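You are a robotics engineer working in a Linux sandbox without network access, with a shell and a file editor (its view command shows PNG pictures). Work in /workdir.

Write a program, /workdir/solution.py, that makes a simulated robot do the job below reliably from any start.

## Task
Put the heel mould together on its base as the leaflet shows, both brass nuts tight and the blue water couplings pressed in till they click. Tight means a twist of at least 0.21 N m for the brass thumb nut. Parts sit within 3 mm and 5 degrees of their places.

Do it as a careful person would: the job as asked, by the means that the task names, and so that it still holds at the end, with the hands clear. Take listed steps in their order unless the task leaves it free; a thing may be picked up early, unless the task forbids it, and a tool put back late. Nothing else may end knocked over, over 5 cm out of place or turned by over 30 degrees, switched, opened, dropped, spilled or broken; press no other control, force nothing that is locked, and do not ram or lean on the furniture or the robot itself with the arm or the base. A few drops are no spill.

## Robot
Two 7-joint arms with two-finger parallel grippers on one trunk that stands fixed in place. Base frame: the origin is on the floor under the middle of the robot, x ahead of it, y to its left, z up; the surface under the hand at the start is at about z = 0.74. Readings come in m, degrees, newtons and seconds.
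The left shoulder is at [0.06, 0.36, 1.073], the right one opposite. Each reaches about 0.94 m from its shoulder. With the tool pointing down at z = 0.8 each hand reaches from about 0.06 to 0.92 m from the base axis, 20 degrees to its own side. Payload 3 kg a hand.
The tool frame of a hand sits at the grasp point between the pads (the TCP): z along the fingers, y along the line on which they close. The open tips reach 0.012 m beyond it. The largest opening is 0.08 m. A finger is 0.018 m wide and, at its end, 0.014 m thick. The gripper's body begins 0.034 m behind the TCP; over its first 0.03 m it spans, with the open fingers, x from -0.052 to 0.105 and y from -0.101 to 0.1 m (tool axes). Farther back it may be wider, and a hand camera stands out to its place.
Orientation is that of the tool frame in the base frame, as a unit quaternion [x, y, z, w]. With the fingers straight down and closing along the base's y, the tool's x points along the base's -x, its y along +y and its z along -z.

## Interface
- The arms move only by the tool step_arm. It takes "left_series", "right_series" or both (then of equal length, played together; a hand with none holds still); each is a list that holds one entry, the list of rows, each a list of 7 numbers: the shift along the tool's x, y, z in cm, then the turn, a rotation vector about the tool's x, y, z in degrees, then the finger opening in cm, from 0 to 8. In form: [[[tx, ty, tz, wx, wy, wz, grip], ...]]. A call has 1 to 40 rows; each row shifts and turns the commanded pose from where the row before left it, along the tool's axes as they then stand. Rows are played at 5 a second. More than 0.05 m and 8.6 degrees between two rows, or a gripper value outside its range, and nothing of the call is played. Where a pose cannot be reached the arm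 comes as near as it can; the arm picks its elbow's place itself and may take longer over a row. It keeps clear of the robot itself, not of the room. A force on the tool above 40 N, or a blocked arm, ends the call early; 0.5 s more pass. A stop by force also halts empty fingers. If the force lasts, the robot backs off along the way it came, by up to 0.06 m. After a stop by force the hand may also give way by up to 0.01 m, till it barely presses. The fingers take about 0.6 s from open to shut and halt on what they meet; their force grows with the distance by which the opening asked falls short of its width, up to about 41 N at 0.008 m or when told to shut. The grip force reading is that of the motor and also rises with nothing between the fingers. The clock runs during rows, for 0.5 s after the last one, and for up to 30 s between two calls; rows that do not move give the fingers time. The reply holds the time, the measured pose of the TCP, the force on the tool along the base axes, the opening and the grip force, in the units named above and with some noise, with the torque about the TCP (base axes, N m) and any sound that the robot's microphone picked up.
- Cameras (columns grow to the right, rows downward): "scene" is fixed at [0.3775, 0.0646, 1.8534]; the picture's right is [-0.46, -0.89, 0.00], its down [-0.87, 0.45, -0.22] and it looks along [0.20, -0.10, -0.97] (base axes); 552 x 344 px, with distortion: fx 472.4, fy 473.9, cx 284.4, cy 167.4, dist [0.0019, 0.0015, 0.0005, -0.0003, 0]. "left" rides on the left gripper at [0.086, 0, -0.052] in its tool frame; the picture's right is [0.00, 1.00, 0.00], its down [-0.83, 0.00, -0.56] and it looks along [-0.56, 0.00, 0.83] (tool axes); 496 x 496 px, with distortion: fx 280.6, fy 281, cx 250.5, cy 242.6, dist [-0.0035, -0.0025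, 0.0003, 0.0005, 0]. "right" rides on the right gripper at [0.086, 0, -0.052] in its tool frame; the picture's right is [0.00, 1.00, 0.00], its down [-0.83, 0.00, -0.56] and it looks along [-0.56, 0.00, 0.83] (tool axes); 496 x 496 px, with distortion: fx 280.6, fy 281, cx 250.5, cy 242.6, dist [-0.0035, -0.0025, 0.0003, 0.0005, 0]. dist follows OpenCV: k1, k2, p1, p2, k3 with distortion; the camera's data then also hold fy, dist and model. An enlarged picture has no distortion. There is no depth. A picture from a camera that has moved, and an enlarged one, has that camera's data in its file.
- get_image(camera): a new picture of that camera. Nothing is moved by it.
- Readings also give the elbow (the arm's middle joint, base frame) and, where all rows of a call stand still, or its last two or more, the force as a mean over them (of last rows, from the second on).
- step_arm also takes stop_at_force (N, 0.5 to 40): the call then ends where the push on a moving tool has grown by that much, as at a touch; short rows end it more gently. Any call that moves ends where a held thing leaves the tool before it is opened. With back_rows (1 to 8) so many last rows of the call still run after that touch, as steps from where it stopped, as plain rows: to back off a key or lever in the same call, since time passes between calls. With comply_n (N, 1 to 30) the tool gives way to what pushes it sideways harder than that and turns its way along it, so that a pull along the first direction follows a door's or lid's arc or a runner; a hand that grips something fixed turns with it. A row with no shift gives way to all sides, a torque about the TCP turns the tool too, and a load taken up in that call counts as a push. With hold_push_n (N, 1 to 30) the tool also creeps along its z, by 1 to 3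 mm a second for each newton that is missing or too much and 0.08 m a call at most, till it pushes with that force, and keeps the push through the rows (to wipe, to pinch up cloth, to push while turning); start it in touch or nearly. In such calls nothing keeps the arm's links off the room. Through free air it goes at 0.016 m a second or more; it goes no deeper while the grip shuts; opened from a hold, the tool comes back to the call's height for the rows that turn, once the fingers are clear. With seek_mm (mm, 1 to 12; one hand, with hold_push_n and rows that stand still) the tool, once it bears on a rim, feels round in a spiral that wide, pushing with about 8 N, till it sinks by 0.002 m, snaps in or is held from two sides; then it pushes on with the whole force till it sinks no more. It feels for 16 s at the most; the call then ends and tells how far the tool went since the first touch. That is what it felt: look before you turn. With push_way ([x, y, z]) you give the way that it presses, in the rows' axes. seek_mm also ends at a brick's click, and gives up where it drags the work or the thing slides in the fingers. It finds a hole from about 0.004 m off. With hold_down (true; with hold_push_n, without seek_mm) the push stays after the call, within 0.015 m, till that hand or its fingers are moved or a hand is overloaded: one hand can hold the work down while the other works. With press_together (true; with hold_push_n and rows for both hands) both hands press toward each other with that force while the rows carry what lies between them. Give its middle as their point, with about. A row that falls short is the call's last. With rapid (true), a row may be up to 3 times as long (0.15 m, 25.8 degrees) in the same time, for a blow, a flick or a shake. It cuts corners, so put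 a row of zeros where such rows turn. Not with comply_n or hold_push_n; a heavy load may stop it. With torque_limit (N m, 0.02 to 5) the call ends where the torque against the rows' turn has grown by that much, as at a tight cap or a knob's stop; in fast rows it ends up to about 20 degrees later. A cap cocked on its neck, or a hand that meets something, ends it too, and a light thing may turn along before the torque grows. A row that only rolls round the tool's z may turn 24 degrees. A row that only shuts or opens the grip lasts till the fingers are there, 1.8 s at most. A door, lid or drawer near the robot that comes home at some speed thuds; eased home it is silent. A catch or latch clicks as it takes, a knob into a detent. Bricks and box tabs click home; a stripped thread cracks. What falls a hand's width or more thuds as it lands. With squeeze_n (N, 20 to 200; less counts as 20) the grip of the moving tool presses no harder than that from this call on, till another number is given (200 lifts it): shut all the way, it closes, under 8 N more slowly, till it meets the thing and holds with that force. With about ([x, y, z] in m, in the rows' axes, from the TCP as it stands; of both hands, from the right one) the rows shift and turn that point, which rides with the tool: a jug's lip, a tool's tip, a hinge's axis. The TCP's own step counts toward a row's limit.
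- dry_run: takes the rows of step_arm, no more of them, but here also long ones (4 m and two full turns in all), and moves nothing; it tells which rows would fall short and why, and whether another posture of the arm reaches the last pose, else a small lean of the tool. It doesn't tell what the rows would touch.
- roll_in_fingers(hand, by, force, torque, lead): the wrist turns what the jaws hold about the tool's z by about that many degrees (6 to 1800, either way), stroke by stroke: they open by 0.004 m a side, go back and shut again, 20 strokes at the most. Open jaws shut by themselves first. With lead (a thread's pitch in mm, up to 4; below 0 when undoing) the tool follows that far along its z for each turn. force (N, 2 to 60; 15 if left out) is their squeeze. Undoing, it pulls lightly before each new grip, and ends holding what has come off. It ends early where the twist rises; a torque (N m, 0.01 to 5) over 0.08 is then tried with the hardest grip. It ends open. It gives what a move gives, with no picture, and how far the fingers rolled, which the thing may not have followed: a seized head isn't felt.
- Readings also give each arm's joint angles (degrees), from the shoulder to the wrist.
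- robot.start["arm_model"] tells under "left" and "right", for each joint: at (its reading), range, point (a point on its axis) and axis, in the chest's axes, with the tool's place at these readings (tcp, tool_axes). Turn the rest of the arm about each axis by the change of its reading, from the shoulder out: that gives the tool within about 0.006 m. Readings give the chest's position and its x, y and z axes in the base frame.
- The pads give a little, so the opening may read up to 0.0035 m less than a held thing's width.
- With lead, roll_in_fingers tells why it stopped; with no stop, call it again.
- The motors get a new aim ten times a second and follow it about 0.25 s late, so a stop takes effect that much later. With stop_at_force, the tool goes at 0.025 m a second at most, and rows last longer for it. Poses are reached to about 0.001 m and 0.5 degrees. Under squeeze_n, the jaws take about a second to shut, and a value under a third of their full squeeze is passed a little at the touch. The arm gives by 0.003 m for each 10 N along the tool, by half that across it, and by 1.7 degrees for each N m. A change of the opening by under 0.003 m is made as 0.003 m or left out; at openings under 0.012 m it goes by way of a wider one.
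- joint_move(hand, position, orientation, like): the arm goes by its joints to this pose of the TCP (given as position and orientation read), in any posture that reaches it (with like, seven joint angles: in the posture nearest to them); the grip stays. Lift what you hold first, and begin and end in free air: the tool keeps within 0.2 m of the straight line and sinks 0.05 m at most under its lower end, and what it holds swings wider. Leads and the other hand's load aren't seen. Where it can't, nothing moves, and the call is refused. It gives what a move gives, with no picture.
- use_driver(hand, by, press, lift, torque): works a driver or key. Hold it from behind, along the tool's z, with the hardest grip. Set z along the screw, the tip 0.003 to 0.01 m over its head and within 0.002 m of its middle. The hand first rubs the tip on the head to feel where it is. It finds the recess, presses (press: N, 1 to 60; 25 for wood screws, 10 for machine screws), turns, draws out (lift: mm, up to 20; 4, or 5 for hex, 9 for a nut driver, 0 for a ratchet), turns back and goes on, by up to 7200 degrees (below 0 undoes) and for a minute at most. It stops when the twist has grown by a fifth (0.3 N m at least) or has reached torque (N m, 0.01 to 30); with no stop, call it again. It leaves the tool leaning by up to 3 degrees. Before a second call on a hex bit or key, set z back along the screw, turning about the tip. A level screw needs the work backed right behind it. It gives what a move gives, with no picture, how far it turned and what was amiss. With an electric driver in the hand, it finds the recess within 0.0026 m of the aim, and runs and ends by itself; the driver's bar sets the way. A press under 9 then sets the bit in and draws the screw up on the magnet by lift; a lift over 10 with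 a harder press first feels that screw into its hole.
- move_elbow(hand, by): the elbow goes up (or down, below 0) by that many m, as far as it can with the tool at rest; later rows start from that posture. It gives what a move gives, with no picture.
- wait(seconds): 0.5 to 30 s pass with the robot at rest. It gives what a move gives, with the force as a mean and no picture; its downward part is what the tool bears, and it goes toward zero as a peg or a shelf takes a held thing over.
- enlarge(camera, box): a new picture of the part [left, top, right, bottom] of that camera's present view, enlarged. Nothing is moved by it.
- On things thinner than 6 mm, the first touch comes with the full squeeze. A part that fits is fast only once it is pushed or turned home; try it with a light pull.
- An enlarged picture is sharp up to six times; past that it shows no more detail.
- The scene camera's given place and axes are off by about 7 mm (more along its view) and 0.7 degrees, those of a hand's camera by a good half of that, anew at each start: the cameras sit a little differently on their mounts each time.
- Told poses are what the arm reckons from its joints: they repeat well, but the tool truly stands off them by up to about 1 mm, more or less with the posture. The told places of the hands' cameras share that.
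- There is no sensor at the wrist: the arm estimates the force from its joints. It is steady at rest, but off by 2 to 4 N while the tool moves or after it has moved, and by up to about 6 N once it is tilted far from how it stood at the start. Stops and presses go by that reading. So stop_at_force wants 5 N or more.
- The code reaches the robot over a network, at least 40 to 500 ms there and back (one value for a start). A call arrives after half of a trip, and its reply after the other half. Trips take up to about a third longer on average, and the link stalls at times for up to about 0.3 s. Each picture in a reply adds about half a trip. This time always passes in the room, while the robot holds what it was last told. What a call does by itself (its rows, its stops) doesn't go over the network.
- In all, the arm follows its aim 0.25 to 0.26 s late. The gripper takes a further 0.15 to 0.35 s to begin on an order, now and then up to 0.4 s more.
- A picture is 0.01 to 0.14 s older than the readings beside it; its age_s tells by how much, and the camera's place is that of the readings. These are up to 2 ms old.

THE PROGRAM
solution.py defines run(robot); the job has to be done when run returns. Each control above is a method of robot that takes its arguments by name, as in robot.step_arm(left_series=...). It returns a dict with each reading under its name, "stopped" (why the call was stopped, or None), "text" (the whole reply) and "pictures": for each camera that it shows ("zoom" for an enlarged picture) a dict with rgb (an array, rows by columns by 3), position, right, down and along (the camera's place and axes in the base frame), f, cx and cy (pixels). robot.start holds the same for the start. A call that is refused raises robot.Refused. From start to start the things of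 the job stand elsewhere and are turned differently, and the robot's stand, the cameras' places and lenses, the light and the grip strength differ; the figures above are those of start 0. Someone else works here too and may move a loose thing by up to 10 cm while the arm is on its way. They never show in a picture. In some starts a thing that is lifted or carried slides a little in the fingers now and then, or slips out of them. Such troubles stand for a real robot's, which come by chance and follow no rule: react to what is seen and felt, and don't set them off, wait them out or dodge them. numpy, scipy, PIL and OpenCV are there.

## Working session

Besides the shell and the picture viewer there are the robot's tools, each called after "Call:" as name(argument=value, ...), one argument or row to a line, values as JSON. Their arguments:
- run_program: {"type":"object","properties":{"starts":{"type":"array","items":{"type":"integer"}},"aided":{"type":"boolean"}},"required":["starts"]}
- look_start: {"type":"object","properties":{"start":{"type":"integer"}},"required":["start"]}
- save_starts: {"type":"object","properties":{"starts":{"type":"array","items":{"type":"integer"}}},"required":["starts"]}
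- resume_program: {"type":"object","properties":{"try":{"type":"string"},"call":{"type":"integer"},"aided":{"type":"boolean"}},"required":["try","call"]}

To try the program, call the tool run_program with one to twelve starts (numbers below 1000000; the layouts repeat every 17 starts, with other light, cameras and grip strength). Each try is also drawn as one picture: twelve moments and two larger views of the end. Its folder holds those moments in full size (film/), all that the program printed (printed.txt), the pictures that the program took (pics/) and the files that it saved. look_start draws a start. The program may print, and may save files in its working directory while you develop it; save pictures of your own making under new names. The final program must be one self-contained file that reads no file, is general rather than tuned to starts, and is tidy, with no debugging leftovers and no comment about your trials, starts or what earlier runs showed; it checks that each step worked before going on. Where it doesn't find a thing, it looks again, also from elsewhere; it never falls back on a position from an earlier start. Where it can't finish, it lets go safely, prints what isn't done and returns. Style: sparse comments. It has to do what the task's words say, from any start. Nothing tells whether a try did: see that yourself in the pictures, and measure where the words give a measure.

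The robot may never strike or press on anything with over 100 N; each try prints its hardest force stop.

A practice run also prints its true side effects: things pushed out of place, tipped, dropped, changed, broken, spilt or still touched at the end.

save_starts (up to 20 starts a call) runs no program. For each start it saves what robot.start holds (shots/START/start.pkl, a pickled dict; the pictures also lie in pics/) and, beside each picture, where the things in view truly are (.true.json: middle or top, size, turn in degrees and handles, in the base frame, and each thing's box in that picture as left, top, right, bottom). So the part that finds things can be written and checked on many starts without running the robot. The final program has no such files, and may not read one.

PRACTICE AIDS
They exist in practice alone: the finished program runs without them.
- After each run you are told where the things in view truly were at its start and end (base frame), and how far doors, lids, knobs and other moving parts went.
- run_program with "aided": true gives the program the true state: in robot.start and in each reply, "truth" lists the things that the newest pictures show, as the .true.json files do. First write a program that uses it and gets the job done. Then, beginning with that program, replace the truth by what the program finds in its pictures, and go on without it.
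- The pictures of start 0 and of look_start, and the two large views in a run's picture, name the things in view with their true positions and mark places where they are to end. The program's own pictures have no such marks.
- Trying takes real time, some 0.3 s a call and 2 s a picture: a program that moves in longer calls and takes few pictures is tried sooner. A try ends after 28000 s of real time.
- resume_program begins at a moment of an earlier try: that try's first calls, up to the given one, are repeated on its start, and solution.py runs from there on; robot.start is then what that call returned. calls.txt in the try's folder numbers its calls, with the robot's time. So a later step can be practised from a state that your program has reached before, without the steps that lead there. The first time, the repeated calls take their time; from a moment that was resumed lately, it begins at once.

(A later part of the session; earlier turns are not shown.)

```bash
cd /workdir && cat src/f_plan.py
```

```text
PAD = np.array([0, 0, 3.3 * MM])
LEANS = (0, *(k * lean for lean in (8, 15, 20, 25, 30, 35, 40, 43, 46, 50, 55, 60) for k in (1, -1)))
SKEWS = (0, -12, 12, -23, 23, -34, 34)
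ROOM = 7 * MM
PLATE_LINE = 0.095
Goal = collections.namedtuple('Goal', 'cost pose settled slot')
Grips = collections.namedtuple('Grips', 'least arm pose opening R p cost')
Move = collections.namedtuple('Move', 'cost thing arm grasp held opening goal')
Pull = collections.namedtuple('Pull', 'cost arm opening start end')


def hand_cloud():
    """Points on the shut fingers and on the rest of the hand."""
    clouds = []
    for i, piece in enumerate(hand_pieces(0)):
        pitch, hull = (3 if i in (0, 2) else 5 if i < 8 else 14) * MM, ConvexHull(piece)
        points = []
        for triangle in piece[hull.simplices[hull.equations[:, 2] > -0.5]]:
            n = int(np.linalg.norm(triangle - np.roll(triangle, 1, 0), axis=1).max() / pitch * 1.5) + 1
            points.append(np.array([(a, b, n - a - b) for a in range(n + 1) for b in range(n + 1 - a)]) / n @ triangle)
        points = np.vstack(points)
        clouds.append(np.vstack([piece[hull.vertices], points[np.unique(np.round(points / pitch), axis=0, return_index=True)[1]]]))
    return np.vstack(clouds[:4]), np.vstack(clouds[4:])


FINGERS, PALM = hand_cloud()


def fingers(*openings):
    return np.vstack([FINGERS + np.outer(np.sign(FINGERS[:, 1] + 1e-6 * (np.arange(len(FINGERS)) - len(FINGERS) / 2)), Y) * opening / 2
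                      for opening in openings])


def stacked(poses):
    return np.array([pose.R for pose in poses]), np.array([pose.p for pose in poses])


def floors(points, R, p, relief, margins):
    """For many poses of a cloud: how low each can come from above, for each margin (mm) around the things."""
    _, first, back = np.unique(np.round(np.c_[R[:, :, :2].reshape(-1, 6) * 200, p[:, :2] / (0.5 * MM)]).astype(int), axis=0,
                               return_index=True, return_inverse=True)
    points, found = points.astype(np.float32), []
    for i in np.array_split(first, len(first) // 40 + 1):
        cloud = points @ np.swapaxes(R[i], 1, 2).astype(np.float32) + (p[i] * (1, 1, 0)).astype(np.float32)[:, None]
        cells = relief.cells(cloud)
        found.append(np.transpose([(relief.grown(m)[cells] - cloud[..., 2]).max(1, initial=-1) for m in margins]))
    return TABLE + np.vstack(found)[back.ravel()]


def crowding(points, R, p, relief, cost):
    """Adds to the cost of each pose how close the cloud comes to things; inf where it does not pass."""
    cost = cost.copy()
    for cloud in points[::12], points:
        alive = np.flatnonzero(cost < np.inf)
        if len(alive):
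            tight = floors(cloud, R[alive], p[alive], relief, (1, 3, 6)) > p[alive, 2:] - 1.3 * MM
            cost[alive] += np.where(tight[:, 0], np.inf, tight[:, 1:] @ (1.0, 0.4) * (cloud is points))
    return cost


def headroom(forearm, relief):
    return np.minimum(relief.gap(forearm, 28) - 0.058, relief.gap(forearm, 52) - 0.03).min(-1)


def reach_cost(arm, R, p, relief):
    cost, forearm = arm.posture(R, p)
    return np.where(headroom(forearm, relief) < 0, np.inf, cost)


def closing_ways(shape, pose):
    """Directions, level or nearly, in which the jaws might close on the part."""
    axis = pose.R[:, 2]
    if shape.period:
        ways = [*pose.R.T, *-pose.R.T]
    elif abs(axis[2]) > 0.99:
        ways = [level(degrees) for degrees in range(0, 360, 15)]
    else:
        ways = [turn(axis, degrees) @ unit(np.cross(axis, Z)) for degrees in range(0, 360, 15)]
        ways += [level(heading(axis) + degrees) for degrees in range(0, 360, 15) if degrees % 180 != 90 and shape.radius < 0.022]
    return [way for way in ways if abs(way[2]) < 0.35]


@functools.lru_cache(500)
def pad_places(shape, attitude_):
    """For a part in this attitude, its centre at the origin and the jaws closing along y: the width, and rows of
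    a lean, a place of the pads and a cost. A small part with no faces square to the jaws is simply pinched."""
    R = np.reshape(attitude_, (3, 3))
    skin, normals, extra = (shape.skin - shape.centre) @ R.T, shape.normals @ R[1], 0
    along, rows, full = skin[:, 1], [], None
    faces = [skin[(k * along > (k * along).max() - 0.8 * MM) & (k * normals > 0.98) & (np.abs(skin[:, 0]) < 0.05)] for k in (1, -1)]
    if not min(map(len, faces)):
        faces, extra = [grid(*[(-2 * MM, 0, 2 * MM)] * 3)], 4
    if np.ptp(along) > 0.062 or extra and shape.radius > 0.022:
        return 0, np.zeros((0, 5))
    lo, hi = np.vstack(faces).min(0), np.vstack(faces).max(0)
    offsets = np.arange(-13, 14) * 3 * MM
    pads = grid(offsets[(offsets > lo[0] - 5 * MM) & (offsets < hi[0] + 5 * MM)], [(along.max() + along.min()) / 2],
                np.arange(hi[2] + 8 * MM, max(lo[2] - 4 * MM, hi[2] - 0.04), -1.5 * MM))
    for lean in LEANS:
        borne = np.min([(np.abs((face - pads[:, None]) @ attitude(0, lean)[:, ::2]) < 7.8 * MM).all(2).sum(1) for face in faces], 0)
        full = full or max(1, 0.85 * borne.max())
        cost = extra + 2 * (1 - np.minimum(borne / full, 1)) + abs(lean) / 25 + 0.5 * (lean != 0) + np.abs(pads[:, 0]) / shape.play
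        rows.append(np.c_[np.full(len(pads), lean), pads, cost][borne > 0.3 * full])
    return np.ptp(along), np.vstack(rows)


def holds(shape, pose):
    """Tool poses that hold the part, with their costs, by the width that they close on."""
    found = collections.defaultdict(list)
    for way in closing_ways(shape, pose):
        across = unit(np.cross(way, Z))
        frame = Pose(np.c_[across, way, np.cross(across, way)], pose(shape.centre))
        R = frame.R.T @ pose.R
        width, rows = pad_places(shape, tuple(np.round(R if shape.period else swing(Z, R[:, 2]), 3).ravel() + 0.0))
        if len(rows):
            R = frame.R @ Rotation.from_rotvec(np.outer(np.radians(rows[:, 0]), Y)).as_matrix() @ DOWN
            found[round(width / 0.002) * 0.002].append((R, frame(rows[:, 1:4]) - R @ PAD, rows[:, 4] + 3 * abs(way[2])))
    return {width: [np.concatenate(column) for column in zip(*groups)] for width, groups in found.items()}


def tippings(shape, R, axis):
    """Turns about a level axis after which the part can be let go: the turn, that at which it settles, and a cost."""
    degrees, hull = np.arange(-200, 201), (shape.hull - shape.centre) @ R.T
    height = -(np.outer(np.cos(np.radians(degrees)), hull @ Z) + np.outer(np.sin(np.radians(degrees)), hull @ np.cross(Z, axis))).min(1)
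    bends = np.diff(np.sign(np.diff(height)))
    crests = np.r_[-200, degrees[1:-1][bends < 0], 200]
    for rest in degrees[1:-1][(bends > 0) & (np.abs(degrees[1:-1]) < 135) & (np.abs(degrees[1:-1]) > 5)]:
        toward = (rest - crests) * np.sign(rest)
        for short in (0, 8, 14, 20, 28):
            if short == 0 or short < toward[toward > 0].min() - 9:
                yield rest - np.sign(rest) * short, rest, short / 12 + 4 * (np.abs(toward).min() < 11)


class Planner:
    def __init__(self, bench, arms):
        self.bench, self.arms, self.failed = bench, arms, []

    def grudge(self, R, p):
        """The cost of being near tool poses that have failed."""
        return sum(penalty * (np.linalg.norm(p - pose.p, axis=1) < 0.02) * ramp((R * pose.R).sum((1, 2)), 2.8, 2.98)
                   for pose, penalty in self.failed)

    def grips(self, thing, without=(), suits=None, skews=(0,)):
        """Batches of ways to take a thing, the likeliest first. Jaws that come at a skew turn a block square as they shut,
        which gains reach but does only for moving it about."""
        shape, lying, batches = thing.shape, squared(thing.shape, thing.pose), []
        around, including = self.bench.relief(thing, *without), self.bench.relief(*without)
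        for skew in skews:
            pose = lying.turned(turn(Z, skew), lying(shape.centre))
            for width, (R, p, cost) in holds(shape, pose).items():
                face = np.ptp(pose(shape.skin) @ unit(np.cross(R[0, :, 1], Z)))
                opening = max(width, np.ptp(lying(shape.skin) @ R[0, :, 1])) + ROOM
                keep = suits(np.swapaxes(R, 1, 2) @ pose.R) if suits else np.ones(len(R), bool)
                if keep.any() and opening < OPEN and abs(skew) < 0.56 * heading((width, face)):
                    R, p, cost = R[keep], p[keep], cost[keep] + self.grudge(R[keep], p[keep]) + abs(skew) / 10
                    for arm in self.arms:
                        total = cost + reach_cost(arm, R, p, including)
                        order = np.argsort(total, kind='stable')[:(total < np.inf).sum()]
                        batches += [(Grips(total[i[0]], arm, pose, opening, R[i], p[i], total[i]), width)
                                    for i in np.split(order, 150 * 2 ** np.arange(10)) if len(i)]
        for grips, width in sorted(batches, key=lambda batch: batch[0].least):
            cost = crowding(fingers(grips.opening, width), grips.R, grips.p, around, grips.cost)
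            cost = crowding(PALM, grips.R, grips.p, including, cost)
            yield grips._replace(R=grips.R[cost < np.inf], p=grips.p[cost < np.inf], cost=cost[cost < np.inf])

    def moves(self, thing, goals, batches):
        """For each goal that the thing can be taken to in one grip, the best such move; the best of all comes first."""
        if not goals:
            return []
        relief, found = self.bench.relief(thing), {}
        (goal_R, goal_p), extra = stacked([goal.pose for goal in goals]), np.array([goal.cost for goal in goals])
        for least, arm, pose, opening, R, p, cost in batches:
            if found and least > min(move.cost for move in found.values()) - extra.min():
                break
            turns = goal_R @ pose.R.T
            z, y = (turns[:, 2] @ R[:, :, k].T for k in (2, 1))
            to, by = np.nonzero((z < -0.48) & (np.abs(y) < 0.36))
            if len(to):
                width = np.ptp(pose(thing.shape.skin) @ R[0, :, 1])
                there = turns[to] @ R[by], np.einsum('nij,nj->ni', turns[to], p[by] - pose.p) + goal_p[to]
                total = cost[by] + extra[to] + reach_cost(arm, *there, relief) + self.grudge(*there) + 0.4 * ramp(there[0][:, 0, 0], -1, 1)
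                total = crowding(PALM, *there, relief, crowding(fingers(width + 5 * MM, width), *there, relief, total))
                order = np.argsort(total)[:(total < np.inf).sum()]
                for i in order[np.unique(to[order], return_index=True)[1]]:
                    if to[i] not in found or total[i] < found[to[i]].cost:
                        grasp = Pose(R[by[i]], p[by[i]])
                        found[to[i]] = Move(total[i], thing, arm, grasp, grasp.inv() @ pose, opening, goals[to[i]])
        return sorted(found.values(), key=lambda move: move.cost)

    def into(self, thing, slots):
        """Moves that take a thing straight to one of the slots."""
        goals = [Goal(0.25 * short, pose.shifted(short * MM * Z), pose, slot) for slot in slots
                 for pose in thing.shape.copies(self.bench.place_of(slot)) for short in slot.shorts]
        most = np.cos(np.radians(1 if thing.shape is NUT else 61))
        return self.moves(thing, goals, self.grips(thing, suits=lambda held: (-held[:, 2, 2] > most) & (np.abs(held[:, 1, 2]) < 0.1)))

    def spots(self, thing, most):
        """Roomy places on the table within easy reach, with their costs."""
        bench = self.bench
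        rim = cv2.distanceTransform(bench.top, cv2.DIST_L2, 5) * CELL
        room = cv2.distanceTransform((bench.relief(thing).map[::2, ::2] == 0).astype(np.uint8), cv2.DIST_L2, 5) * CELL
        x, y = np.indices(room.shape) * CELL + np.reshape(Relief.LOW, (2, 1, 1))
        merit = np.minimum(room, 0.13) / 0.03 - np.hypot((x - 0.45) / 0.14, y / 0.2) ** 2 - 3 * ramp(rim, 0.12, 0.04)
        merit = ((merit + 20) * (rim > 0.04) * (room > min(thing.shape.radius, 0.03) + 0.02)).astype(np.float32)
        found = []
        while len(found) < most and merit.max() > 0:
            cell = np.unravel_index(merit.argmax(), merit.shape)
            found.append((np.array([x[cell], y[cell]]), (24.4 - merit[cell]) / 2))
            merit[np.hypot(x - x[cell], y - y[cell]) < 0.06] = 0
        return found

    def free_places(self, thing, turns, most):
        """Goals on free parts of the table. turns: the attitude in which it is let go, that in which it settles, and a cost."""
        shape, goals = thing.shape, []
        for (spot, price), (R, settled, cost) in itertools.product(self.spots(thing, most), turns):
            for yaw in range(0, 360, 15 if len(turns) < 9 else 45):
                goals.append(Goal(price + cost, *(shape.resting(turn(Z, yaw) @ each, spot, TABLE) for each in (R, settled)), None))
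        if not goals:
            return []
        R, p = stacked([goal.pose for goal in goals])
        close = floors(shape.skin[:300], R, p, self.bench.relief(thing), (12, 30, 50)) > p[:, 2:] + 2 * MM
        return [goal._replace(cost=goal.cost + 1.5 * near.sum()) for goal, near in zip(goals, close)
                if not near[0] and self.bench.on_table(goal.pose(shape.skin[:60])).all()]

    def resting_places(self, thing):
        """Those where it lies as it does now; if it is tilted, in one of the two nearest ways of resting."""
        R = squared(thing.shape, thing.pose).R
        rests = laid(thing.shape, R)
        turns = [(rests[0], rests[0], 0)]
        if angle(rests[0][2], R[2]) > 5:
            turns = [(rest, rest, 1 - rest[2, 2]) for rest in rests[:2]] + [(R, rests[0], 8)]
        return self.free_places(thing, turns, 12 if thing.shape is PLATE else 5)

    def aside(self, thing):
        goals = self.resting_places(thing)
        moves = self.moves(thing, goals, self.grips(thing))
        if thing.shape in (CAVITY, LOCK) and (not moves or moves[0].cost > 8):
            moves = self.moves(thing, goals, self.grips(thing, skews=SKEWS))
        return moves

    def tipped(self, thing):
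        """Moves onto the table after which a thing stands more nearly upright."""
        shape, pose = thing.shape, squared(thing.shape, thing.pose)
        ways = [way for way in closing_ways(shape, pose) if 0 <= heading(way) + 1 < 180 and abs(way @ pose.R[:, 2]) < 0.05]
        turns = [(turn(way, at) @ pose.R, turn(way, rest) @ pose.R, cost) for way in ways
                 for at, rest, cost in tippings(shape, pose.R, way) if (turn(way, rest) @ pose.R)[2, 2] > pose.R[2, 2] + 0.5]
        return self.moves(thing, self.free_places(thing, turns, 3), self.grips(thing))

    def unloading(self, move, held):
        """Moves that put down the part in the hand: where it came from if it stood firm there, or on a free spot."""
        thing = move.thing
        back = Goal(0 if lies_flat(thing.shape, thing.pose) or thing.pose.R[2, 2] > 0.99 else 12, thing.pose, thing.pose, None)
        grips = Grips(0, move.arm, thing.pose, move.opening, *stacked([thing.pose @ held.inv()]), np.zeros(1))
        return self.moves(thing, [back] + self.resting_places(thing), [grips]) or [move._replace(goal=back)]

    def by_way_of_table(self, thing, slots):
        """Moves onto the table from where the thing can be taken to a slot, or else is more nearly upright or can be tipped so."""
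        start, found, lying = thing.pose, [], thing.pose.R[2, 2] < 0.9
        for moves in self.tipped(thing) if lying else [], self.aside(thing):
            tried, good = set(), 0
            for move in sorted(moves, key=lambda move: move.cost - 2 * move.goal.settled.R[2, 2]):
                settled = move.goal.settled
                key = (*np.round(settled(thing.shape.middle)[:2], 2), *np.round(1.5 * settled.R[:, 2]))
                if key not in tried and len(tried) < (8 if found else 20) and good < 3:
                    tried.add(key)
                    thing.pose = settled
                    onward = self.into(thing, slots)
                    if onward or settled.R[2, 2] > start.R[2, 2] + 0.4 or lying and not found and self.tipped(thing):
                        found.append(move._replace(cost=move.cost + (onward[0].cost if onward else 50 - 20 * settled.R[2, 2])))
                    thing.pose, good = start, good + bool(onward)
        return sorted(found, key=lambda move: move.cost)

    def can_take(self, thing, without=()):
        return any(len(grips.cost) for grips in self.grips(thing, without, skews=SKEWS if thing.shape in (CAVITY, LOCK) else (0,)))

    def pulls(self, plate, without=()):
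        """Ways to draw the plate toward the base, with fingers behind its edge or behind one of its rings."""
        base, found = self.bench.base.pose, []
        pose = base.inv() @ PLATE.nearest(plate.pose, base)
        around, including = self.bench.relief(plate, *without), self.bench.relief(*without)
        hooks = [(OPEN, 0.026, 3 * MM, 12 * MM, np.arange(-6, 7) * 0.015), (0, 0.026, 3 * MM, 12 * MM, np.arange(-8, 9) * 0.015),
                 (0, 0.009, 15 * MM, 19 * MM, np.array([-PORT_Y, PORT_Y]) * MM)]

        def behind(along):
            return pose((0, along, 0))[0] - PLATE_LINE
        for (opening, catch, low, high, places), yaw, lean in itertools.product(hooks, (0, 180), LEANS):
            R, tips, stops, cost = attitude(yaw, lean), fingers(opening), [], []
            height = low - (tips @ R[2]).min()
            x = PLATE_LINE + catch - (tips @ R[0])[tips @ R[2] + height < high].min()
            for along in places:
                feet = along + np.array([-1, 1]) * (opening / 2 + 7 * MM)
                if abs(along) < opening / 2 - 5 * MM:
                    stop, gain = 0, behind(0) + abs(behind(feet[0]) - behind(feet[1]))
                else:
                    inner, gain = min(feet, key=abs), min((behind(np.sign(along) * 0.143) + 0.014) / 2, behind(0))
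                    stop = behind(inner) - gain * (1 + abs(inner) / 0.143)
                back = max(map(behind, feet)) + 5 * MM
                stops.append([(x + way, pose((0, along, 0))[1], height) for way in (back, (back + stop) / 2, stop)])
                cost.append(abs(lean) / 25 + abs(along) / 0.05 + (opening == 0) + low / 0.005 - gain / 0.005 if gain > 3 * MM else np.inf)
            stops, Rs, sink = base(stops), np.tile(base.R @ R, (len(stops), 1, 1)), -3.5 * MM * (low > 0.01) * Z
            for arm in self.arms:
                total = np.array(cost)
                for i, relief in enumerate((including, around, around)):
                    total = total + reach_cost(arm, Rs, stops[:, i], relief) * (i == 0 or 1e-9)
                    total = crowding(np.vstack([tips, PALM]), Rs, stops[:, i], relief, total)
                found += [Pull(total[i], arm, opening, Pose(Rs[i], stops[i, 0] + sink), Pose(Rs[i], stops[i, 2] + sink))
                          for i in np.flatnonzero(total < np.inf)]
        return sorted(found, key=lambda pull: pull.cost)
```

```bash
cd /workdir && cat src/g_work.py
```

```text
HAND = np.vstack([PALM, fingers(0, OPEN / 2, OPEN)])
TOUCH = 10


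class Mover:
    """Moves the hands over the table and looks at things."""

    def __init__(self, bench, arms):
        self.bench, self.arms = bench, arms
        self.move = self.held = None

    def routes(self, arm, start, target, load=None, but=()):
        """Ways over everything from one pose to another, straight or by the near side of the table; the best first."""
        relief, found = self.bench.relief(*but, least=0.05), []
        cloud = HAND if load is None else np.vstack([HAND, load])
        inward = [Pose(end.R, np.clip(end.p, (0.47, -0.45, 0), (0.5, 0.45, 9))) for end in (start, target)]
        for via in ([], inward[:1], inward[1:], inward):
            ends = [start, *via, target]
            R, p = stacked([start] + [pose for a, b in zip(ends, ends[1:]) for pose in arm.between(a, b, 0.012, 5)])
            lowest = floors(cloud, R, p, relief, (10,)).max() + 0.012
            for floor in lowest + 0.02 * np.arange(8):
                cost, forearm = arm.posture(R, np.maximum(p, (-9, -9, floor)))
                if headroom(forearm, relief).min() > 0:
                    break
            cost = floor - TABLE + 0.04 * len(via) + 0.3 * (cost.max() == np.inf)
            stops = [Pose(end.R, np.maximum(end.p, (-9, -9, floor))) for end in ends] + [target]
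            if cost < 0.2 and not via:
                yield stops
            else:
                found.append((cost, stops))
        yield from (stops for _, stops in sorted(found, key=lambda pair: pair[0]))

    def over(self, pose, least=0.06, cloud=HAND):
        """The pose raised till the hand is clear of everything, however wide it opens."""
        floor = floors(cloud, *stacked([pose]), self.bench.relief(), (10,))[0, 0]
        return Pose(pose.R, (*pose.p[:2], max(pose.p[2] + least, floor + 0.012)))

    def intrusion(self, pose, opening, *but):
        """How far short of the pose the hand would be stopped, coming from above."""
        return floors(np.vstack([PALM, fingers(opening)]), *stacked([pose]), self.bench.relief(*but), (0,))[0, 0] - pose.p[2]

    def load(self, arm):
        return self.held(self.move.thing.shape.skin[:500]) if self.held and self.move.arm is arm else None

    def fly(self, arm, target):
        """Moves the hand over everything to a pose; gives whether it got there."""
        if self.load(arm) is None and arm.grip < OPEN:
            self.drive(arm, self.over(arm.aim, 0), step=0.01)
            arm.grip = OPEN
        for stops in self.routes(arm, arm.aim, target, self.load(arm)):
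            if arm.can(*stops):
                self.drive(arm, *[stop for stop in stops[:-1] for _ in range(3)], target, target)
                note_arm(arm)
                return np.linalg.norm(arm.pose.p - target.p) < 0.01 and np.linalg.norm(rotvec(arm.pose.R @ target.R.T)) < 0.07
        return False

    def park(self, arm):
        """Brings the hand home, and the arm back to an easy posture, which it loses over many moves."""
        arrived = np.linalg.norm(arm.pose.p - arm.home.p) < 0.02 or self.fly(arm, arm.home)
        if not arrived:
            self.drive(arm, Pose(arm.aim.R, np.maximum(arm.aim.p, (-9, -9, arm.home.p[2]))))
        if not arrived or arm.is_wound:
            note('  unwind', arm.side, arrived, arm.swivel, arm.read('joint angles').round())
            arm.unwind()
            self.check_hold(arm.state['stopped'])

    def travel(self, arm, target):
        for each in sorted(self.arms, key=lambda each: each is arm):
            if each is not arm or arm.is_wound and not self.held:
                self.park(each)
        if not self.fly(arm, target):
            self.park(arm)
            if not self.fly(arm, target):
                raise Trouble(f'the {arm.side} hand finds no way')
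        if arm.swivel > 20:
            note('  elbow', arm.side, arm.swivel)
            arm.act('move_elbow', by=0.3)
            note('  elbow now', arm.swivel, ((arm.pose.p - target.p) / MM).round(1))
            self.check_hold(arm.state['stopped'])

    def drive(self, arm, *stops, **options):
        """A move that may be stopped only by a touch that it feels for; gives whether it was."""
        stopped = arm.go(*stops, **options)['stopped']
        self.check_hold(stopped)
        if stopped and 'stop_at_force' not in options:
            raise Trouble(f'the {arm.side} hand was {stopped}')
        return bool(stopped)

    def check_hold(self, stopped):
        if stopped and 'as was asked' not in stopped: note('  STOP', stopped, self.move and self.move.arm.width, self.move and self.move.arm.pose.p.round(3), self.move and self.move.arm.heard)
        if self.held and ('left the tool' in str(stopped) or self.move.arm.width < 3 * MM):
            self.bench.leads.append((self.move.arm.pose @ self.held)(self.move.thing.shape.middle))
            self.held = None
            raise Mishap(f'the {self.move.thing.shape.name} slipped out')

    def lower(self, arm, end, past=0.0, force=TOUCH, first=()):
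        """Goes down to a pose, or till it touches; gives how far short of it the hand stays."""
        if headroom(arm.forearm + end.p - arm.pose.p, self.bench.relief()) < -8 * MM:
            raise Trouble(f'there is no room for the {arm.side} forearm')
        n = 0 if self.held else int((arm.aim.p[2] - end.p[2] - 0.01) / (5 * MM))
        if n < 2 or not self.drive(arm, end.shifted(0.01 * Z), step=5 * MM, stop_at_force=force):
            self.drive(arm, *first, end.shifted(-past * Z), step=2 * MM, stop_at_force=force)
        note('  lower', ((arm.pose.p - end.p) / MM).round(1), arm.read('ft_force').round(1), arm.state['stopped'], arm.heard)
        return arm.pose.p[2] - end.p[2]

    def peer(self, point, distance, span, count=2):
        """Pictures of a place from several sides."""
        relief, options, views = self.bench.relief(), [], []
        marks = point + square(span / MM / 4, span / MM / 8)
        marks[:, 2] += np.clip(5 * MM - relief.gap(marks), 0, None)
        for arm in self.arms:
            poses = [arm.aiming(point, distance * k, attitude(yaw, lean))
                     for k in (1, 1.35) for yaw in range(0, 360, 30) for lean in (-12, 4, 20)]
            R, p = stacked(poses)
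            low = floors(HAND[::3], R, p, relief, (15,))[:, 0] + 0.02 > p[:, 2]
            for pose, cost in zip(poses, np.where(low, np.inf, reach_cost(arm, R, p, relief))):
                way = pose(arm.lens.p) - point
                hidden = (relief.gap(marks[:, None] + unit(point + way - marks)[:, None] * RAY[10:, None]) < 0).any(1).mean()
                options.append([cost + 6 * hidden + 3 * np.linalg.norm(way) / distance + arm.effort(pose), arm, pose, way])
        for _ in range(count + 4):
            cost, arm, pose, way = min(options, key=lambda option: option[0])
            if cost == np.inf or len(views) == count:
                break
            for option in options:
                option[0] += 4 * ramp(angle(option[3], way), 50, 5)
            with contextlib.suppress(Trouble):
                self.travel(arm, pose)
                views.append(arm.look(point, span))
        return views

    def confirm(self, arm, thing, leeway=1):
        """Fits a thing anew from where the hand hovers, and in doubt from more sides; gives how it has shifted, if only a little."""
        shape, old, hover = thing.shape, squared(thing.shape, thing.pose), arm.aim
        span = 2 * shape.radius + 0.04
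        views = [arm.look(thing.middle, span)]
        verdict, pose = self.bench.refit(thing, views)
        shot(views[0], [(shape, pose)], 'confirm')
        note('  confirm', *verdict, *shape.apart(pose, old))
        sure = shape.alike(pose, old) and verdict.edges > 0.6 or lies_flat(shape, pose) and verdict.edges > 0.78
        if shape is not PLATE and (not sure or views[0].find(pose(shape.skin[:100]))[2].mean() < 0.7):
            views += self.peer(thing.middle, 0.17, span + 0.03)
            verdict, pose = self.bench.refit(thing, views)
            shot(views[-1], [(shape, pose)], 'confirm2')
            note('  confirm again', *verdict, *shape.apart(pose, old))
        if not verdict.good or verdict.edges < 0.48:
            self.bench.lose(thing)
            raise Mishap(f'the {shape.name} is not where it was')
        thing.pose = shape.nearest(squared(shape, pose), old)
        if not shape.alike(thing.pose, old, leeway):
            raise Mishap(f'the {shape.name} lies otherwise than thought')
        if len(views) > 1:
            self.travel(arm, hover)
        return thing.pose @ old.inv()


class Worker(Mover):
    """Handles single parts and keeps the bench up to date."""

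    def take(self, move):
        arm, thing = move.arm, move.thing
        self.travel(arm, self.over(move.grasp))
        grasp, width = self.confirm(arm, thing, 2.4) @ move.grasp, np.ptp(move.held(thing.shape.skin)[:, 1])
        if np.linalg.norm(grasp.p - move.grasp.p) > 2.5 * MM and self.intrusion(grasp, move.opening, thing) > 0:
            raise Mishap(f'the {thing.shape.name} lies too near something else')
        routes = self.routes(arm, grasp, move.goal.pose @ move.held.inv(), move.held(thing.shape.skin[:500]), (thing,))
        if not any(arm.can(grasp, *stops) for stops in routes):
            raise Trouble('the move is out of reach')
        arm.grip = move.opening
        self.drive(arm, *[self.over(grasp)] * 4)
        if self.lower(arm, grasp) > 2.5 * MM:
            raise Trouble(f'something is in the way of the {thing.shape.name}')
        held = move.held.shifted(((arm.pose.inv() @ grasp @ move.held).p - move.held.p) * (1, 0, 1))
        arm.open(0)
        note('  shut', arm.width / MM, width / MM, arm.read('gripper_force'))
        if not 0.6 * width < arm.width < move.opening - 4 * MM:
            arm.open(move.opening)
            raise Trouble(f'the grip on the {thing.shape.name} failed')
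        self.bench.things.remove(thing)
        thing.pose, self.move, self.held = arm.pose @ held, move, held
        self.drive(arm, grasp.shifted(0.03 * Z), step=4 * MM)

    def in_hand(self):
        """Sees how the part sits in the fingers; in doubt, against more than one background."""
        arm, shape = self.move.arm, self.move.thing.shape
        tool, start, views = arm.pose, arm.pose @ self.held, []
        for rise in (0, 0.035, 0.08):
            if rise:
                self.drive(arm, *[tool.shifted(rise * (Z - X / 2))] * 3, step=0.02)
            views.append(arm.look((arm.pose @ self.held)(shape.middle), 2 * shape.radius + 0.025))
            views[-1].told = tool @ arm.pose.inv() @ views[-1].told
            pose = refine(shape, start, views, Relief.BARE, (1, 1, 1, 0.4, 0.6, 0.4), axes=tool.R)
            edges = judge(shape, pose, views, Relief.BARE).edges
            if edges > 0.8:
                break
        else:
            steps, tries = grid(range(-12, 13), [0], range(-12, 13)) @ tool.R.T * MM, []
            for degrees in range(-27, 28, 3):
                turned = start.turned(turn(tool.R[:, 1], degrees), tool(PAD))
                score = scan(shape, turned, steps, views, Relief.BARE, 100) - 5 * np.linalg.norm(steps, axis=1)
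                tries.append((score.max() - abs(degrees) / 500, turned.shifted(steps[score.argmax()])))
            for _, rough in sorted(tries, key=lambda t: -t[0])[:4]:
                other = refine(shape, rough, views, Relief.BARE, (2, 1, 2, 0.5, 3, 0.5), axes=tool.R)
                if judge(shape, other, views, Relief.BARE).edges > edges + 0.05:
                    edges, pose = judge(shape, other, views, Relief.BARE).edges, other
        shot(views[-1], [(shape, pose)], 'hand')
        note('  in hand', edges, len(views), ((pose(shape.middle) - start(shape.middle)) @ tool.R / MM).round(1), np.degrees(rotvec(pose.R @ start.R.T) @ tool.R).round(1))
        if edges > 0.45:
            self.held = tool.inv() @ pose

    def bring(self, shift):
        """Carries the held part to a place near its goal, and checks the hold on the way."""
        arm, goal = self.move.arm, self.move.goal
        self.travel(arm, self.over((goal.pose @ self.held.inv()).shifted(shift), 0, self.load(arm)).shifted(0.035 * Z))
        self.in_hand()
        end = goal.pose @ self.held.inv()
        if self.intrusion(end, arm.width + 2 * MM) > 4 * MM:
            raise Trouble(f'the {self.move.thing.shape.name} has slid too far in the fingers')
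        hover = end.shifted(shift)
        self.drive(arm, Pose(hover.R, np.maximum(hover.p, (-9, -9, arm.aim.p[2]))), hover, hover, step=0.014, bend=4)

    def host_shift(self, arm, slot):
        """How far a slot seems to lie from where it is thought to be; the held part's look shares that error."""
        shape, host, view = self.move.thing.shape, self.bench.all(slot.host)[0], arm.view(5, 5, 490, 490)
        for piece in shape.pieces:
            view.cover(view.camera.local((arm.pose @ self.held)(piece)))
        relief = self.bench.solids(host)
        pose = refine(host.shape, host.pose, [view], relief, (1, 1, 0.3, 0.05, 0.05, 0.1), (1.5, 1, 0.6))
        shot(view, [(host.shape, pose)], 'host')
        note('  host', judge(host.shape, pose, [view], relief).edges, ((pose(slot.local.p) - host.pose(slot.local.p)) / MM).round(1))
        if judge(host.shape, pose, [view], relief).edges > 0.45:
            return pose(slot.local.p) - host.pose(slot.local.p)
        return arm.pose.R[:, 1] * self.held(shape.middle)[1]

    def insert(self):
        """Brings the held part into its slot; gives the tool's pose for the part fully home."""
        arm, goal, slot = self.move.arm, self.move.goal, self.move.goal.slot
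        aside = self.bench.all(slot.host)[0].pose.R @ slot.aside
        hover, gate = aside + (slot.entry + 0.012) * Z, (0.017 if aside.any() else slot.entry + 3 * MM) * Z
        for radius in (1.5, 2.5, 1.5):
            self.bring(hover)
            seat = goal.settled.shifted(self.host_shift(arm, slot)) @ self.held.inv()
            self.drive(arm, *[seat.shifted(hover)] * 3, step=5 * MM)
            if self.lower(arm, seat.shifted(aside + gate)) < 2 * MM:
                arm.aim = arm.pose
                if self.feel_in(arm, seat, seat.shifted(gate), radius * MM):
                    if aside.any():
                        snug = Pose(seat.R, (*(seat.p - aside / 2)[:2], arm.pose.p[2] + MM))
                        self.drive(arm, snug, step=MM, stop_at_force=TOUCH)
                    return seat
            self.drive(arm, Pose(seat.R, (*arm.pose.p[:2], seat.p[2] + hover[2])), step=4 * MM)
        raise Trouble(f'the {slot.name} does not go in')

    def feel_in(self, arm, seat, gate, radius):
        """Lowers the part into its slot; where it catches, pushes harder, then tries all round."""
        goal = self.move.goal
        short = goal.pose.p - goal.settled.p
        enough = max(short[2] + 1.5 * MM, goal.slot.tight)
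        self.lower(arm, seat.shifted(short), 1.5 * MM, first=[gate] * 2)
        for degrees in (None, 0, 180, 60, 240, 120, 300):
            high = arm.pose.p[2] - seat.p[2]
            if high < enough:
                return True
            if degrees is None:
                self.lower(arm, seat.shifted(short), 4 * MM, 2 * TOUCH)
            else:
                aim = seat.shifted(radius * level(degrees))
                self.drive(arm, arm.pose.shifted(4 * MM * Z), *[aim.shifted((high + 4 * MM) * Z)] * 2)
                self.lower(arm, aim.shifted(short), 2 * MM, 1.5 * TOUCH)
        return arm.pose.p[2] - seat.p[2] < max(enough, min(goal.slot.entry / 2, 6 * MM))

    def push(self, arm, force):
        """Presses down till the hand sinks no more."""
        for _ in range(4):
            before = arm.pose.p[2]
            arm.press(force, 6)
            note('  push', (arm.pose.p[2] - before) / MM, arm.read('ft_force').round(1), arm.state['stopped'], arm.heard)
            if before - arm.pose.p[2] < 0.6 * MM:
                break

    def tighten(self, arm, seat):
        """Screws the nut down; it is tight once the twist has stopped the wrist, and at once stops it again."""
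        stops = 0
        for _ in range(6):
            reply = arm.act('roll_in_fingers', by=1800, force=60, torque=0.3, lead=1.25)
            note('  roll', ((arm.pose.p - seat.p) / MM).round(1), reply['stopped'], arm.heard, arm.state['clock'])
            stops = stops * (reply['fingers rolled'] < 120) + 1 if 'torque asked' in str(reply['stopped']) else 0
            if stops == 2:
                break
        arm.grip = arm.width
        return stops == 2

    def set_down(self, goal):
        self.bring(0.04 * Z)
        if self.lower(self.move.arm, goal.pose @ self.held.inv(), 1.5 * MM) > 0.01:
            raise Trouble('the place on the table is not free')
        self.let_go(goal.settled)

    def abandon(self):
        """Puts the held part down on whatever is under it."""
        arm, shape = self.move.arm, self.move.thing.shape
        self.lower(arm, arm.pose.shifted(-height_of(shape, arm.pose @ self.held) * MM * Z))
        self.let_go(arm.pose @ self.held)

    def let_go(self, pose):
        """Opens a little and rises; the part is taken to be at the pose."""
        arm, thing = self.move.arm, self.move.thing
        thing.pose, self.held = pose, None
        self.bench.things.append(thing)
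        if arm.grip == 0:
            arm.open(max(arm.width, np.ptp(self.move.held(thing.shape.skin)[:, 1])) + 5 * MM)
        self.withdraw(arm)

    def withdraw(self, arm):
        self.drive(arm, arm.pose.shifted(0.02 * Z), step=4 * MM)
        self.drive(arm, self.over(arm.aim, 0.035))
        arm.open(OPEN)

    def transfer(self, move):
        arm, thing, goal = move.arm, move.thing, move.goal
        note('==', thing.shape.name, thing.middle.round(3), 'to', goal.slot.name if goal.slot else goal.pose.p.round(3), arm.side, move.cost, desc(move.grasp), '>', desc(goal.pose @ move.held.inv()), 'clock', arm.state['clock'])
        if self.held:
            self.move = move
        else:
            self.take(move)
        if goal.slot is None:
            self.set_down(goal)
            with contextlib.suppress(Trouble):
                self.confirm(arm, thing)
            return
        snaps, seat = arm.snaps, self.insert()
        thing.slot, thing.tries = goal.slot, 0
        if goal.slot.tight and thing.shape is not NUT:
            self.push(arm, 25)
        thing.fast = self.tighten(arm, seat) if thing.shape is NUT else arm.snaps > snaps or thing.shape is not COUPLING
        self.let_go(goal.settled)
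        self.inspect(arm, thing)

    def inspect(self, arm, thing):
        """Sees whether a part sits in its slot, and how high; if not, it is noted where it is, or lost."""
        shape, span = thing.shape, 2 * thing.shape.radius + 0.04
        views = [arm.look(thing.middle, span)]
        edges, pose = self.bench.seating(thing, views)
        if edges < 0.6 or not shape.alike(pose.shifted((thing.pose.p - pose.p) * Z * bool(thing.slot.tight)), thing.pose, 0.8):
            views += self.peer(thing.middle, 0.15 + shape.radius, span)
            edges, pose = self.bench.seating(thing, views)
        off, tilt = pose(shape.middle) - thing.middle, shape.apart(pose, thing.pose)[1]
        thing.high = max(off[2], 0.0)
        thing.done = thing.fast and thing.high < (1.2 if shape is SPRUE and not thing.tries else 2) * MM and tilt < 3.5
        if edges < 0.48:
            self.bench.lose(thing)
            raise Trouble(f'the {thing.slot.name} is not seen in its place')
        if np.linalg.norm(off[:2]) > 2.5 * MM or not (thing.done or thing.slot.tight or thing.tries < 1 and shape is not CAVITY):
            thing.pose, thing.slot, thing.done, thing.tries = pose, None, False, 0
            raise Trouble(f'the {shape.name} does not sit right')

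    def secure(self, thing):
        """Screws or presses home a part that is in its slot but not yet fast."""
        nut, top = thing.shape is NUT, thing.pose((0, 0, thing.shape.hull[:, 2].max()))
        note('== secure', thing.slot.name, thing.high / MM, thing.tries)
        thing.tries += 1
        tip = (0, 0, 0) if nut else (4.5 * MM, 0, 0.012)
        options = [(arm, Pose(R, top - R @ tip)) for arm in self.arms for R in map(attitude, range(0, 360, 30))]
        relief = self.bench.relief(thing)
        arm, seat = min(options, key=lambda o: reach_cost(o[0], *stacked([o[1]]), relief)[0] + o[0].effort(o[1]))
        self.travel(arm, self.over(seat, 0.035 + thing.high))
        snaps = arm.snaps
        arm.open(0.04 if nut else 0)
        if nut:
            self.lower(arm, seat.shifted(thing.high * Z))
            thing.fast = self.tighten(arm, seat)
        else:
            self.lower(arm, seat, 1.5 * MM)
            self.push(arm, 28 if thing.slot.tight else 15)
            if thing.slot.tight and (arm.pose.p[2] > seat.p[2] + 2 * MM or not thing.fast and arm.snaps == snaps):
                self.drive(arm, arm.pose.shifted(3 * MM * Z), step=3 * MM)
                self.lower(arm, seat, 0.016, 36)
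            thing.fast = thing.fast or arm.snaps > snaps
        self.withdraw(arm)
        self.inspect(arm, thing)

    def pull(self, plate, pull):
        arm = pull.arm
        note('== pull', arm.side, pull.opening, desc(pull.start), np.linalg.norm(pull.start.p - pull.end.p))
        self.travel(arm, self.over(pull.start))
        self.confirm(arm, plate)
        if not arm.can(pull.start, pull.end, self.over(pull.end)):
            raise Trouble('the plate is out of reach')
        arm.open(pull.opening)
        if self.lower(arm, pull.start) > 3 * MM:
            raise Trouble('something is in the way behind the plate')
        self.bench.lose(plate)
        self.drive(arm, pull.end, pull.end, step=4 * MM, stop_at_force=25)
        note('  pulled', ((arm.pose.p - pull.end.p) / MM).round(1), arm.read('ft_force'), arm.state['stopped'])
        clear = arm.pose.shifted(2 * MM * unit(pull.start.p - pull.end.p))
        self.drive(arm, clear, clear, clear.shifted(0.03 * Z), step=4 * MM)
```

```bash
cd /workdir && cat src/h_job.py; cat S17; for t in $(cat S17); do echo $t $(wc -l < v/o_$t.txt); done; cat v/o_024_start59.txt | head -20
```

```text
class Job:
    def __init__(self, robot):
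        state = dict(robot.start)
        self.arms = [Arm(robot, state, side) for side in ('left', 'right')]
        self.bench = Bench(self.arms)
        self.planner, self.worker = Planner(self.bench, self.arms), Worker(self.bench, self.arms)
        self.sweeps, self.followed = 0, []

    def halves(self, arm, pose):
        self.worker.travel(arm, pose)
        return [arm.view(5, 30, 295, 320), arm.view(200, 30, 490, 320)]

    def find_base(self):
        views = []
        for x, y in ((0.5, 0), (0.6, 0.2), (0.55, -0.15), (0.42, 0.1)):
            views += self.halves(self.arms[0], Pose(attitude(0, 8), (x, y, TABLE + 0.4)))
            for pose in slabs(views, DARK, 90, 300, 22, np.arange(-45, 46, 2.5), 3):
                pose = settle(BASE, pose, views[-2:], Relief.BARE, 8, (-2, 0, 2), LOOSE)
                if judge(BASE, pose, views[-2:], Relief.BARE, 1).good:
                    return Pose(turn(Z, heading(pose.R[:, 0])), (*pose.p[:2], TABLE))
        raise Trouble('the base is not to be seen')

    def sweep(self, base, round_base=False):
        """Pictures of the whole table."""
        views = []
        for arm in self.arms:
            k = arm.sign
            for x, y, lean in ((-0.2, 0.1, 14), (-0.18, 0.31, 14), (0, 0.31, 12), (0.15, 0.3, 6), (0.25, 0.3, -2),
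                               (0.14, 0.1, 6), (-0.02, 0.1, 14)):
                with contextlib.suppress(Trouble):
                    views += self.halves(arm, arm.aiming(base((x, k * y, 0)), 0.35, attitude(0, lean)))
            for yaw, lean in ((60, 5), (-80, 5), (-170, 15)) if round_base else ():
                with contextlib.suppress(Trouble):
                    self.worker.travel(arm, arm.aiming(base((0, k * 0.04, 0.03)), 0.25, attitude(k * yaw, lean)))
                    views += [arm.look(base((0, k * y, 0.03)), 0.2) for y in (0.09, -0.04)]
        return views

    def comb(self, base):
        """Closer pictures of the table, from several sides."""
        return [view for y in (0.33, 0.11, -0.11, -0.33) for x in (0.2, 0.04, -0.12, -0.28)
                for view in self.worker.peer(base((x, y, 0.02)), 0.25, 0.28)]

    def survey(self):
        bench, base = self.bench, self.find_base()
        views = self.sweep(base, True)
        bench.map_table(views)
        bench.base = bench.add(BASE, calibrate(views, base))
        bench.add(LEAFLET, settle(LEAFLET, bench.base.pose.shifted(0.193 * X), views, bench.solids(), 30, (-3, 0, 3)))
        bench.find(views)
        bench.map_clutter(views)
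        if bench.missing():
            bench.map_clutter(self.follow_hunches(views))

    def follow_hunches(self, views, lead=None):
        """Looks closely where something like a missing part was seen, the nearer to a lead the sooner."""
        bench = self.bench
        for _ in range(4):
            hunches = [(merit - (0 if lead is None else np.linalg.norm(point - lead) / 0.1), shape, point)
                       for merit, shape, point in bench.hunches
                       if shape in bench.missing() and all(np.linalg.norm((point - old)[:2]) > 0.02 for old in self.followed)]
            if hunches:
                merit, shape, point = max(hunches, key=lambda hunch: hunch[0])
                note('hunch', shape.name, point.round(3), merit)
                self.followed.append(point)
                close = self.worker.peer(point, 0.17, 2 * shape.radius + 0.07, 3)
                views = views + close
                bench.find(close)
                if shape in bench.missing() and close:
                    bench.find_kind(shape, close, 2, [point[:2]])
        return views

    def take_stock(self, views, lead=None):
        self.bench.review(views)
        self.bench.find(views)
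        self.follow_hunches(views, lead)

    def search_base(self, shape, lead):
        """Close looks at the mould, where a part may have fallen into its slot or hardly shows by its colour."""
        bench, base = self.bench, self.bench.base.pose
        for y in sorted((-0.1, 0, 0.1), key=lambda y: np.linalg.norm(base((0, y, 0)) - lead)):
            views = self.worker.peer(base((0, y, 0.05)), 0.22, 0.19, 3)
            bench.review(views)
            for slot in self.empty(self.step()):
                if slot.shape in bench.missing() and abs(slot.local.p[1] - y) < 0.06:
                    bench.find_in_socket(slot.shape, bench.place_of(slot), views, 0.55)
            bench.find(views)
            if shape in bench.missing() and shape in (PIN, SEAT, PILLAR) and views:
                bench.find_kind(shape, views, 2, base(grid((-0.036, 0, 0.036), y + np.array((-0.034, 0, 0.034)), [0]))[:, :2])
            if shape not in bench.missing():
                return

    def search(self, shape):
        """Looks for a missing part: first where it was last seen, then all over the table."""
        bench, base = self.bench, self.bench.base.pose
        lead = np.r_[bench.leads[-1][:2], TABLE + 0.02] if bench.leads else base.p
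        bench.hunches, self.followed, fresh, bench.leads = [], [], bool(bench.leads), []
        near = (np.abs(base.local(lead)[:2]) < (0.1, 0.2)).all()
        if fresh:
            views = self.worker.peer(lead, 0.27, 0.32)
            bench.review(views)
            bench.find(views)
        if near and fresh:
            self.search_base(shape, lead)
        if shape in bench.missing():
            self.sweeps = 1 if fresh else self.sweeps + 1
            self.take_stock(self.sweep(base) if self.sweeps % 2 else self.comb(base), lead)
        if shape in bench.missing() and not (near and fresh) and self.sweeps == 1:
            self.search_base(shape, lead)
        if shape in bench.missing() and self.sweeps > 3:
            raise Halt(f'the {shape.name} is not to be found')

    def persist(self, done, step, tries):
        """Repeats a step till it is done, whatever goes wrong in it."""
        for _ in range(tries):
            if done():
                return
            try:
                self.unload() if self.worker.held else step()
            except Trouble as trouble:
                print('Retrying:', trouble)
            checkpoint(self)
        if not done():
            raise Halt('too many tries')

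    def carry(self, moves):
        move = moves[0]
        try:
            self.worker.transfer(move)
        except Mishap:
            self.planner.failed.append((move.grasp, 0.5))
            raise
        except Trouble:
            self.planner.failed += [(move.grasp, 3), (move.goal.pose @ move.held.inv(), 2)]
            raise

    def unload(self):
        self.carry(self.planner.unloading(self.worker.move, self.worker.held))

    def put_aside(self, thing, depth=0):
        """One move toward getting a thing onto a free part of the table."""
        riders = self.bench.riders(thing)
        if riders:
            return self.put_aside(riders[0], depth)
        moves = self.planner.aside(thing)
        self.carry(moves) if moves else self.make_room(thing, depth)

    def make_room(self, thing, depth=0):
        near = sorted((t for t in self.bench.loose() if t is not thing), key=lambda t: np.linalg.norm(t.middle - thing.middle))[:5]
        for group in [[t] for t in near] + [near[:n] for n in range(2, len(near) + 1)]:
            if depth < 2 and self.planner.can_take(thing, group):
                return self.put_aside(group[0], depth + 1)
        self.bench.mirages.append((thing.shape, thing.middle))
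        self.bench.lose(thing)
        raise Trouble(f'no grip is found on the {thing.shape.name}')

    def plate_is_near(self):
        return any(self.bench.base.pose.local(plate.middle)[0] < 0 for plate in self.bench.all(PLATE))

    def fetch_plate(self):
        """Once the blocks stand, there is no room for a hand between them and the leaflet."""
        bench = self.bench
        if not bench.all(PLATE):
            return self.search(PLATE)
        plate = bench.all(PLATE)[0]
        centre = bench.base.pose.local(plate.middle)
        hindering = bench.riders(plate)
        moves = [] if hindering else self.planner.aside(plate)
        if moves:
            return self.carry(moves)
        for thing in bench.loose():
            x, y, _ = bench.base.pose.local(thing.middle)
            if thing is not plate and 0.04 < x < centre[0] and abs(y - centre[1]) < 0.15 + thing.shape.radius:
                hindering.append(thing)
        if hindering:
            return self.put_aside(hindering[0])
        pulls = self.planner.pulls(plate)
        self.worker.pull(plate, pulls[0]) if pulls else self.make_room(plate)

    def empty(self, slots, tries=3):
        """The slots that are not done, but for those whose part has been given so many tries to make it fast."""
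        filled = [thing.slot for thing in self.bench.things if thing.done or thing.tries >= tries]
        return [slot for slot in slots if slot not in filled]

    def step(self):
        """The first step of the leaflet that is not done."""
        return next((step for step in STEPS if self.empty(step)), [])

    def fill(self):
        """One move toward doing that step."""
        bench, slots = self.bench, self.empty(self.step())
        shape = slots[0].shape
        for thing in bench.things:
            if thing.slot in slots:
                return self.worker.secure(thing)
        loose = [thing for thing in bench.loose() if thing.shape is shape]
        if not loose or bench.leads and bench.missing():
            return self.search(shape if shape in bench.missing() else bench.missing()[0])
        for thing, slot in itertools.product(loose, slots):
            if shape.alike(thing.pose, bench.place_of(slot)):
                thing.pose, thing.slot = shape.nearest(bench.place_of(slot), thing.pose), slot
                return self.worker.secure(thing)
        free = [thing for thing in loose if not bench.riders(thing)]
        strays = bench.riders(bench.base)
        moves = sorted((move for thing in free for move in self.planner.into(thing, slots)[:1]),
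                       key=lambda move: move.cost - 8 * (move.thing in strays))
        strays = [thing for thing in strays if not moves or thing is not moves[0].thing]
        if strays:
            return self.put_aside(strays[0])
        for thing in free:
            if not moves or moves[0].cost > 7:
                moves = sorted(moves + self.planner.by_way_of_table(thing, slots)[:1], key=lambda move: move.cost)
        if moves:
            return self.carry(moves)
        self.make_room(free[0]) if free else self.put_aside(bench.riders(loose[0])[0])

    def assemble(self):
        if not any(thing.slot for thing in self.bench.things):
            self.persist(self.plate_is_near, self.fetch_plate, 25)
        self.persist(lambda: not self.step(), self.fill, 120)

    def finish(self):
        for release in (self.unload, self.unload, self.worker.abandon):
            with contextlib.suppress(Trouble):
                if self.worker.held:
                    release()
        for arm in self.arms:
            with contextlib.suppress(Trouble):
                self.worker.park(arm)
        undone = self.empty([slot for step in STEPS for slot in step], np.inf)
        print('Not done: ' + ', '.join(slot.name for slot in undone) if undone else 'The mould is assembled.')


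def run(robot):
    job = Job(robot)
    try:
        job.survey()
        job.assemble()
    except (Trouble, Halt) as trouble:
        print('Giving up:', trouble)
    job.finish()
025_start68 024_start69 024_start70 025_start37 025_start38 025_start39 025_start40 024_start58 024_start59 024_start60 024_start61 024_start62 024_start63 024_start64 025_start65 024_start66 025_start67
025_start68 2
024_start69 2
024_start70 14
025_start37 2
025_start38 2
025_start39 6
025_start40 7
024_start58 7
024_start59 7
024_start60 2
024_start61 0
024_start62 6
024_start63 5
024_start64 6
025_start65 4
024_start66 4
025_start67 5
--- L 8
seat core rest 1 [ 0.14 -0.03] ok 4 16s
      seat core [ 0.78  -0.071] 180 > ([0.4, -0.06], 180) r 71.6 yaw 150 lean 8 z 15.1 op55 > yaw 30 lean 8 z 15.1 2s
      seat core [ 0.398 -0.06 ] 180 > ([0.41, -0.06], 90) r 57.4 yaw -180 lean -30 z 16.2 op55 > yaw 0 lean 60 z 28.6 4s
      seat core [ 0.398 -0.06 ] 90 > ([0.4, -0.06], 14) r 6.2 yaw 0 lean -8 z 31.5 op55 > yaw -19 lean 51 z 22.0 10s
      seat core [ 0.398 -0.06 ] 14 > t -32 mm r 1.9 yaw 45 lean 0 z 26.2 op55 > yaw 44 lean 15 z 87.7 0s
done
```

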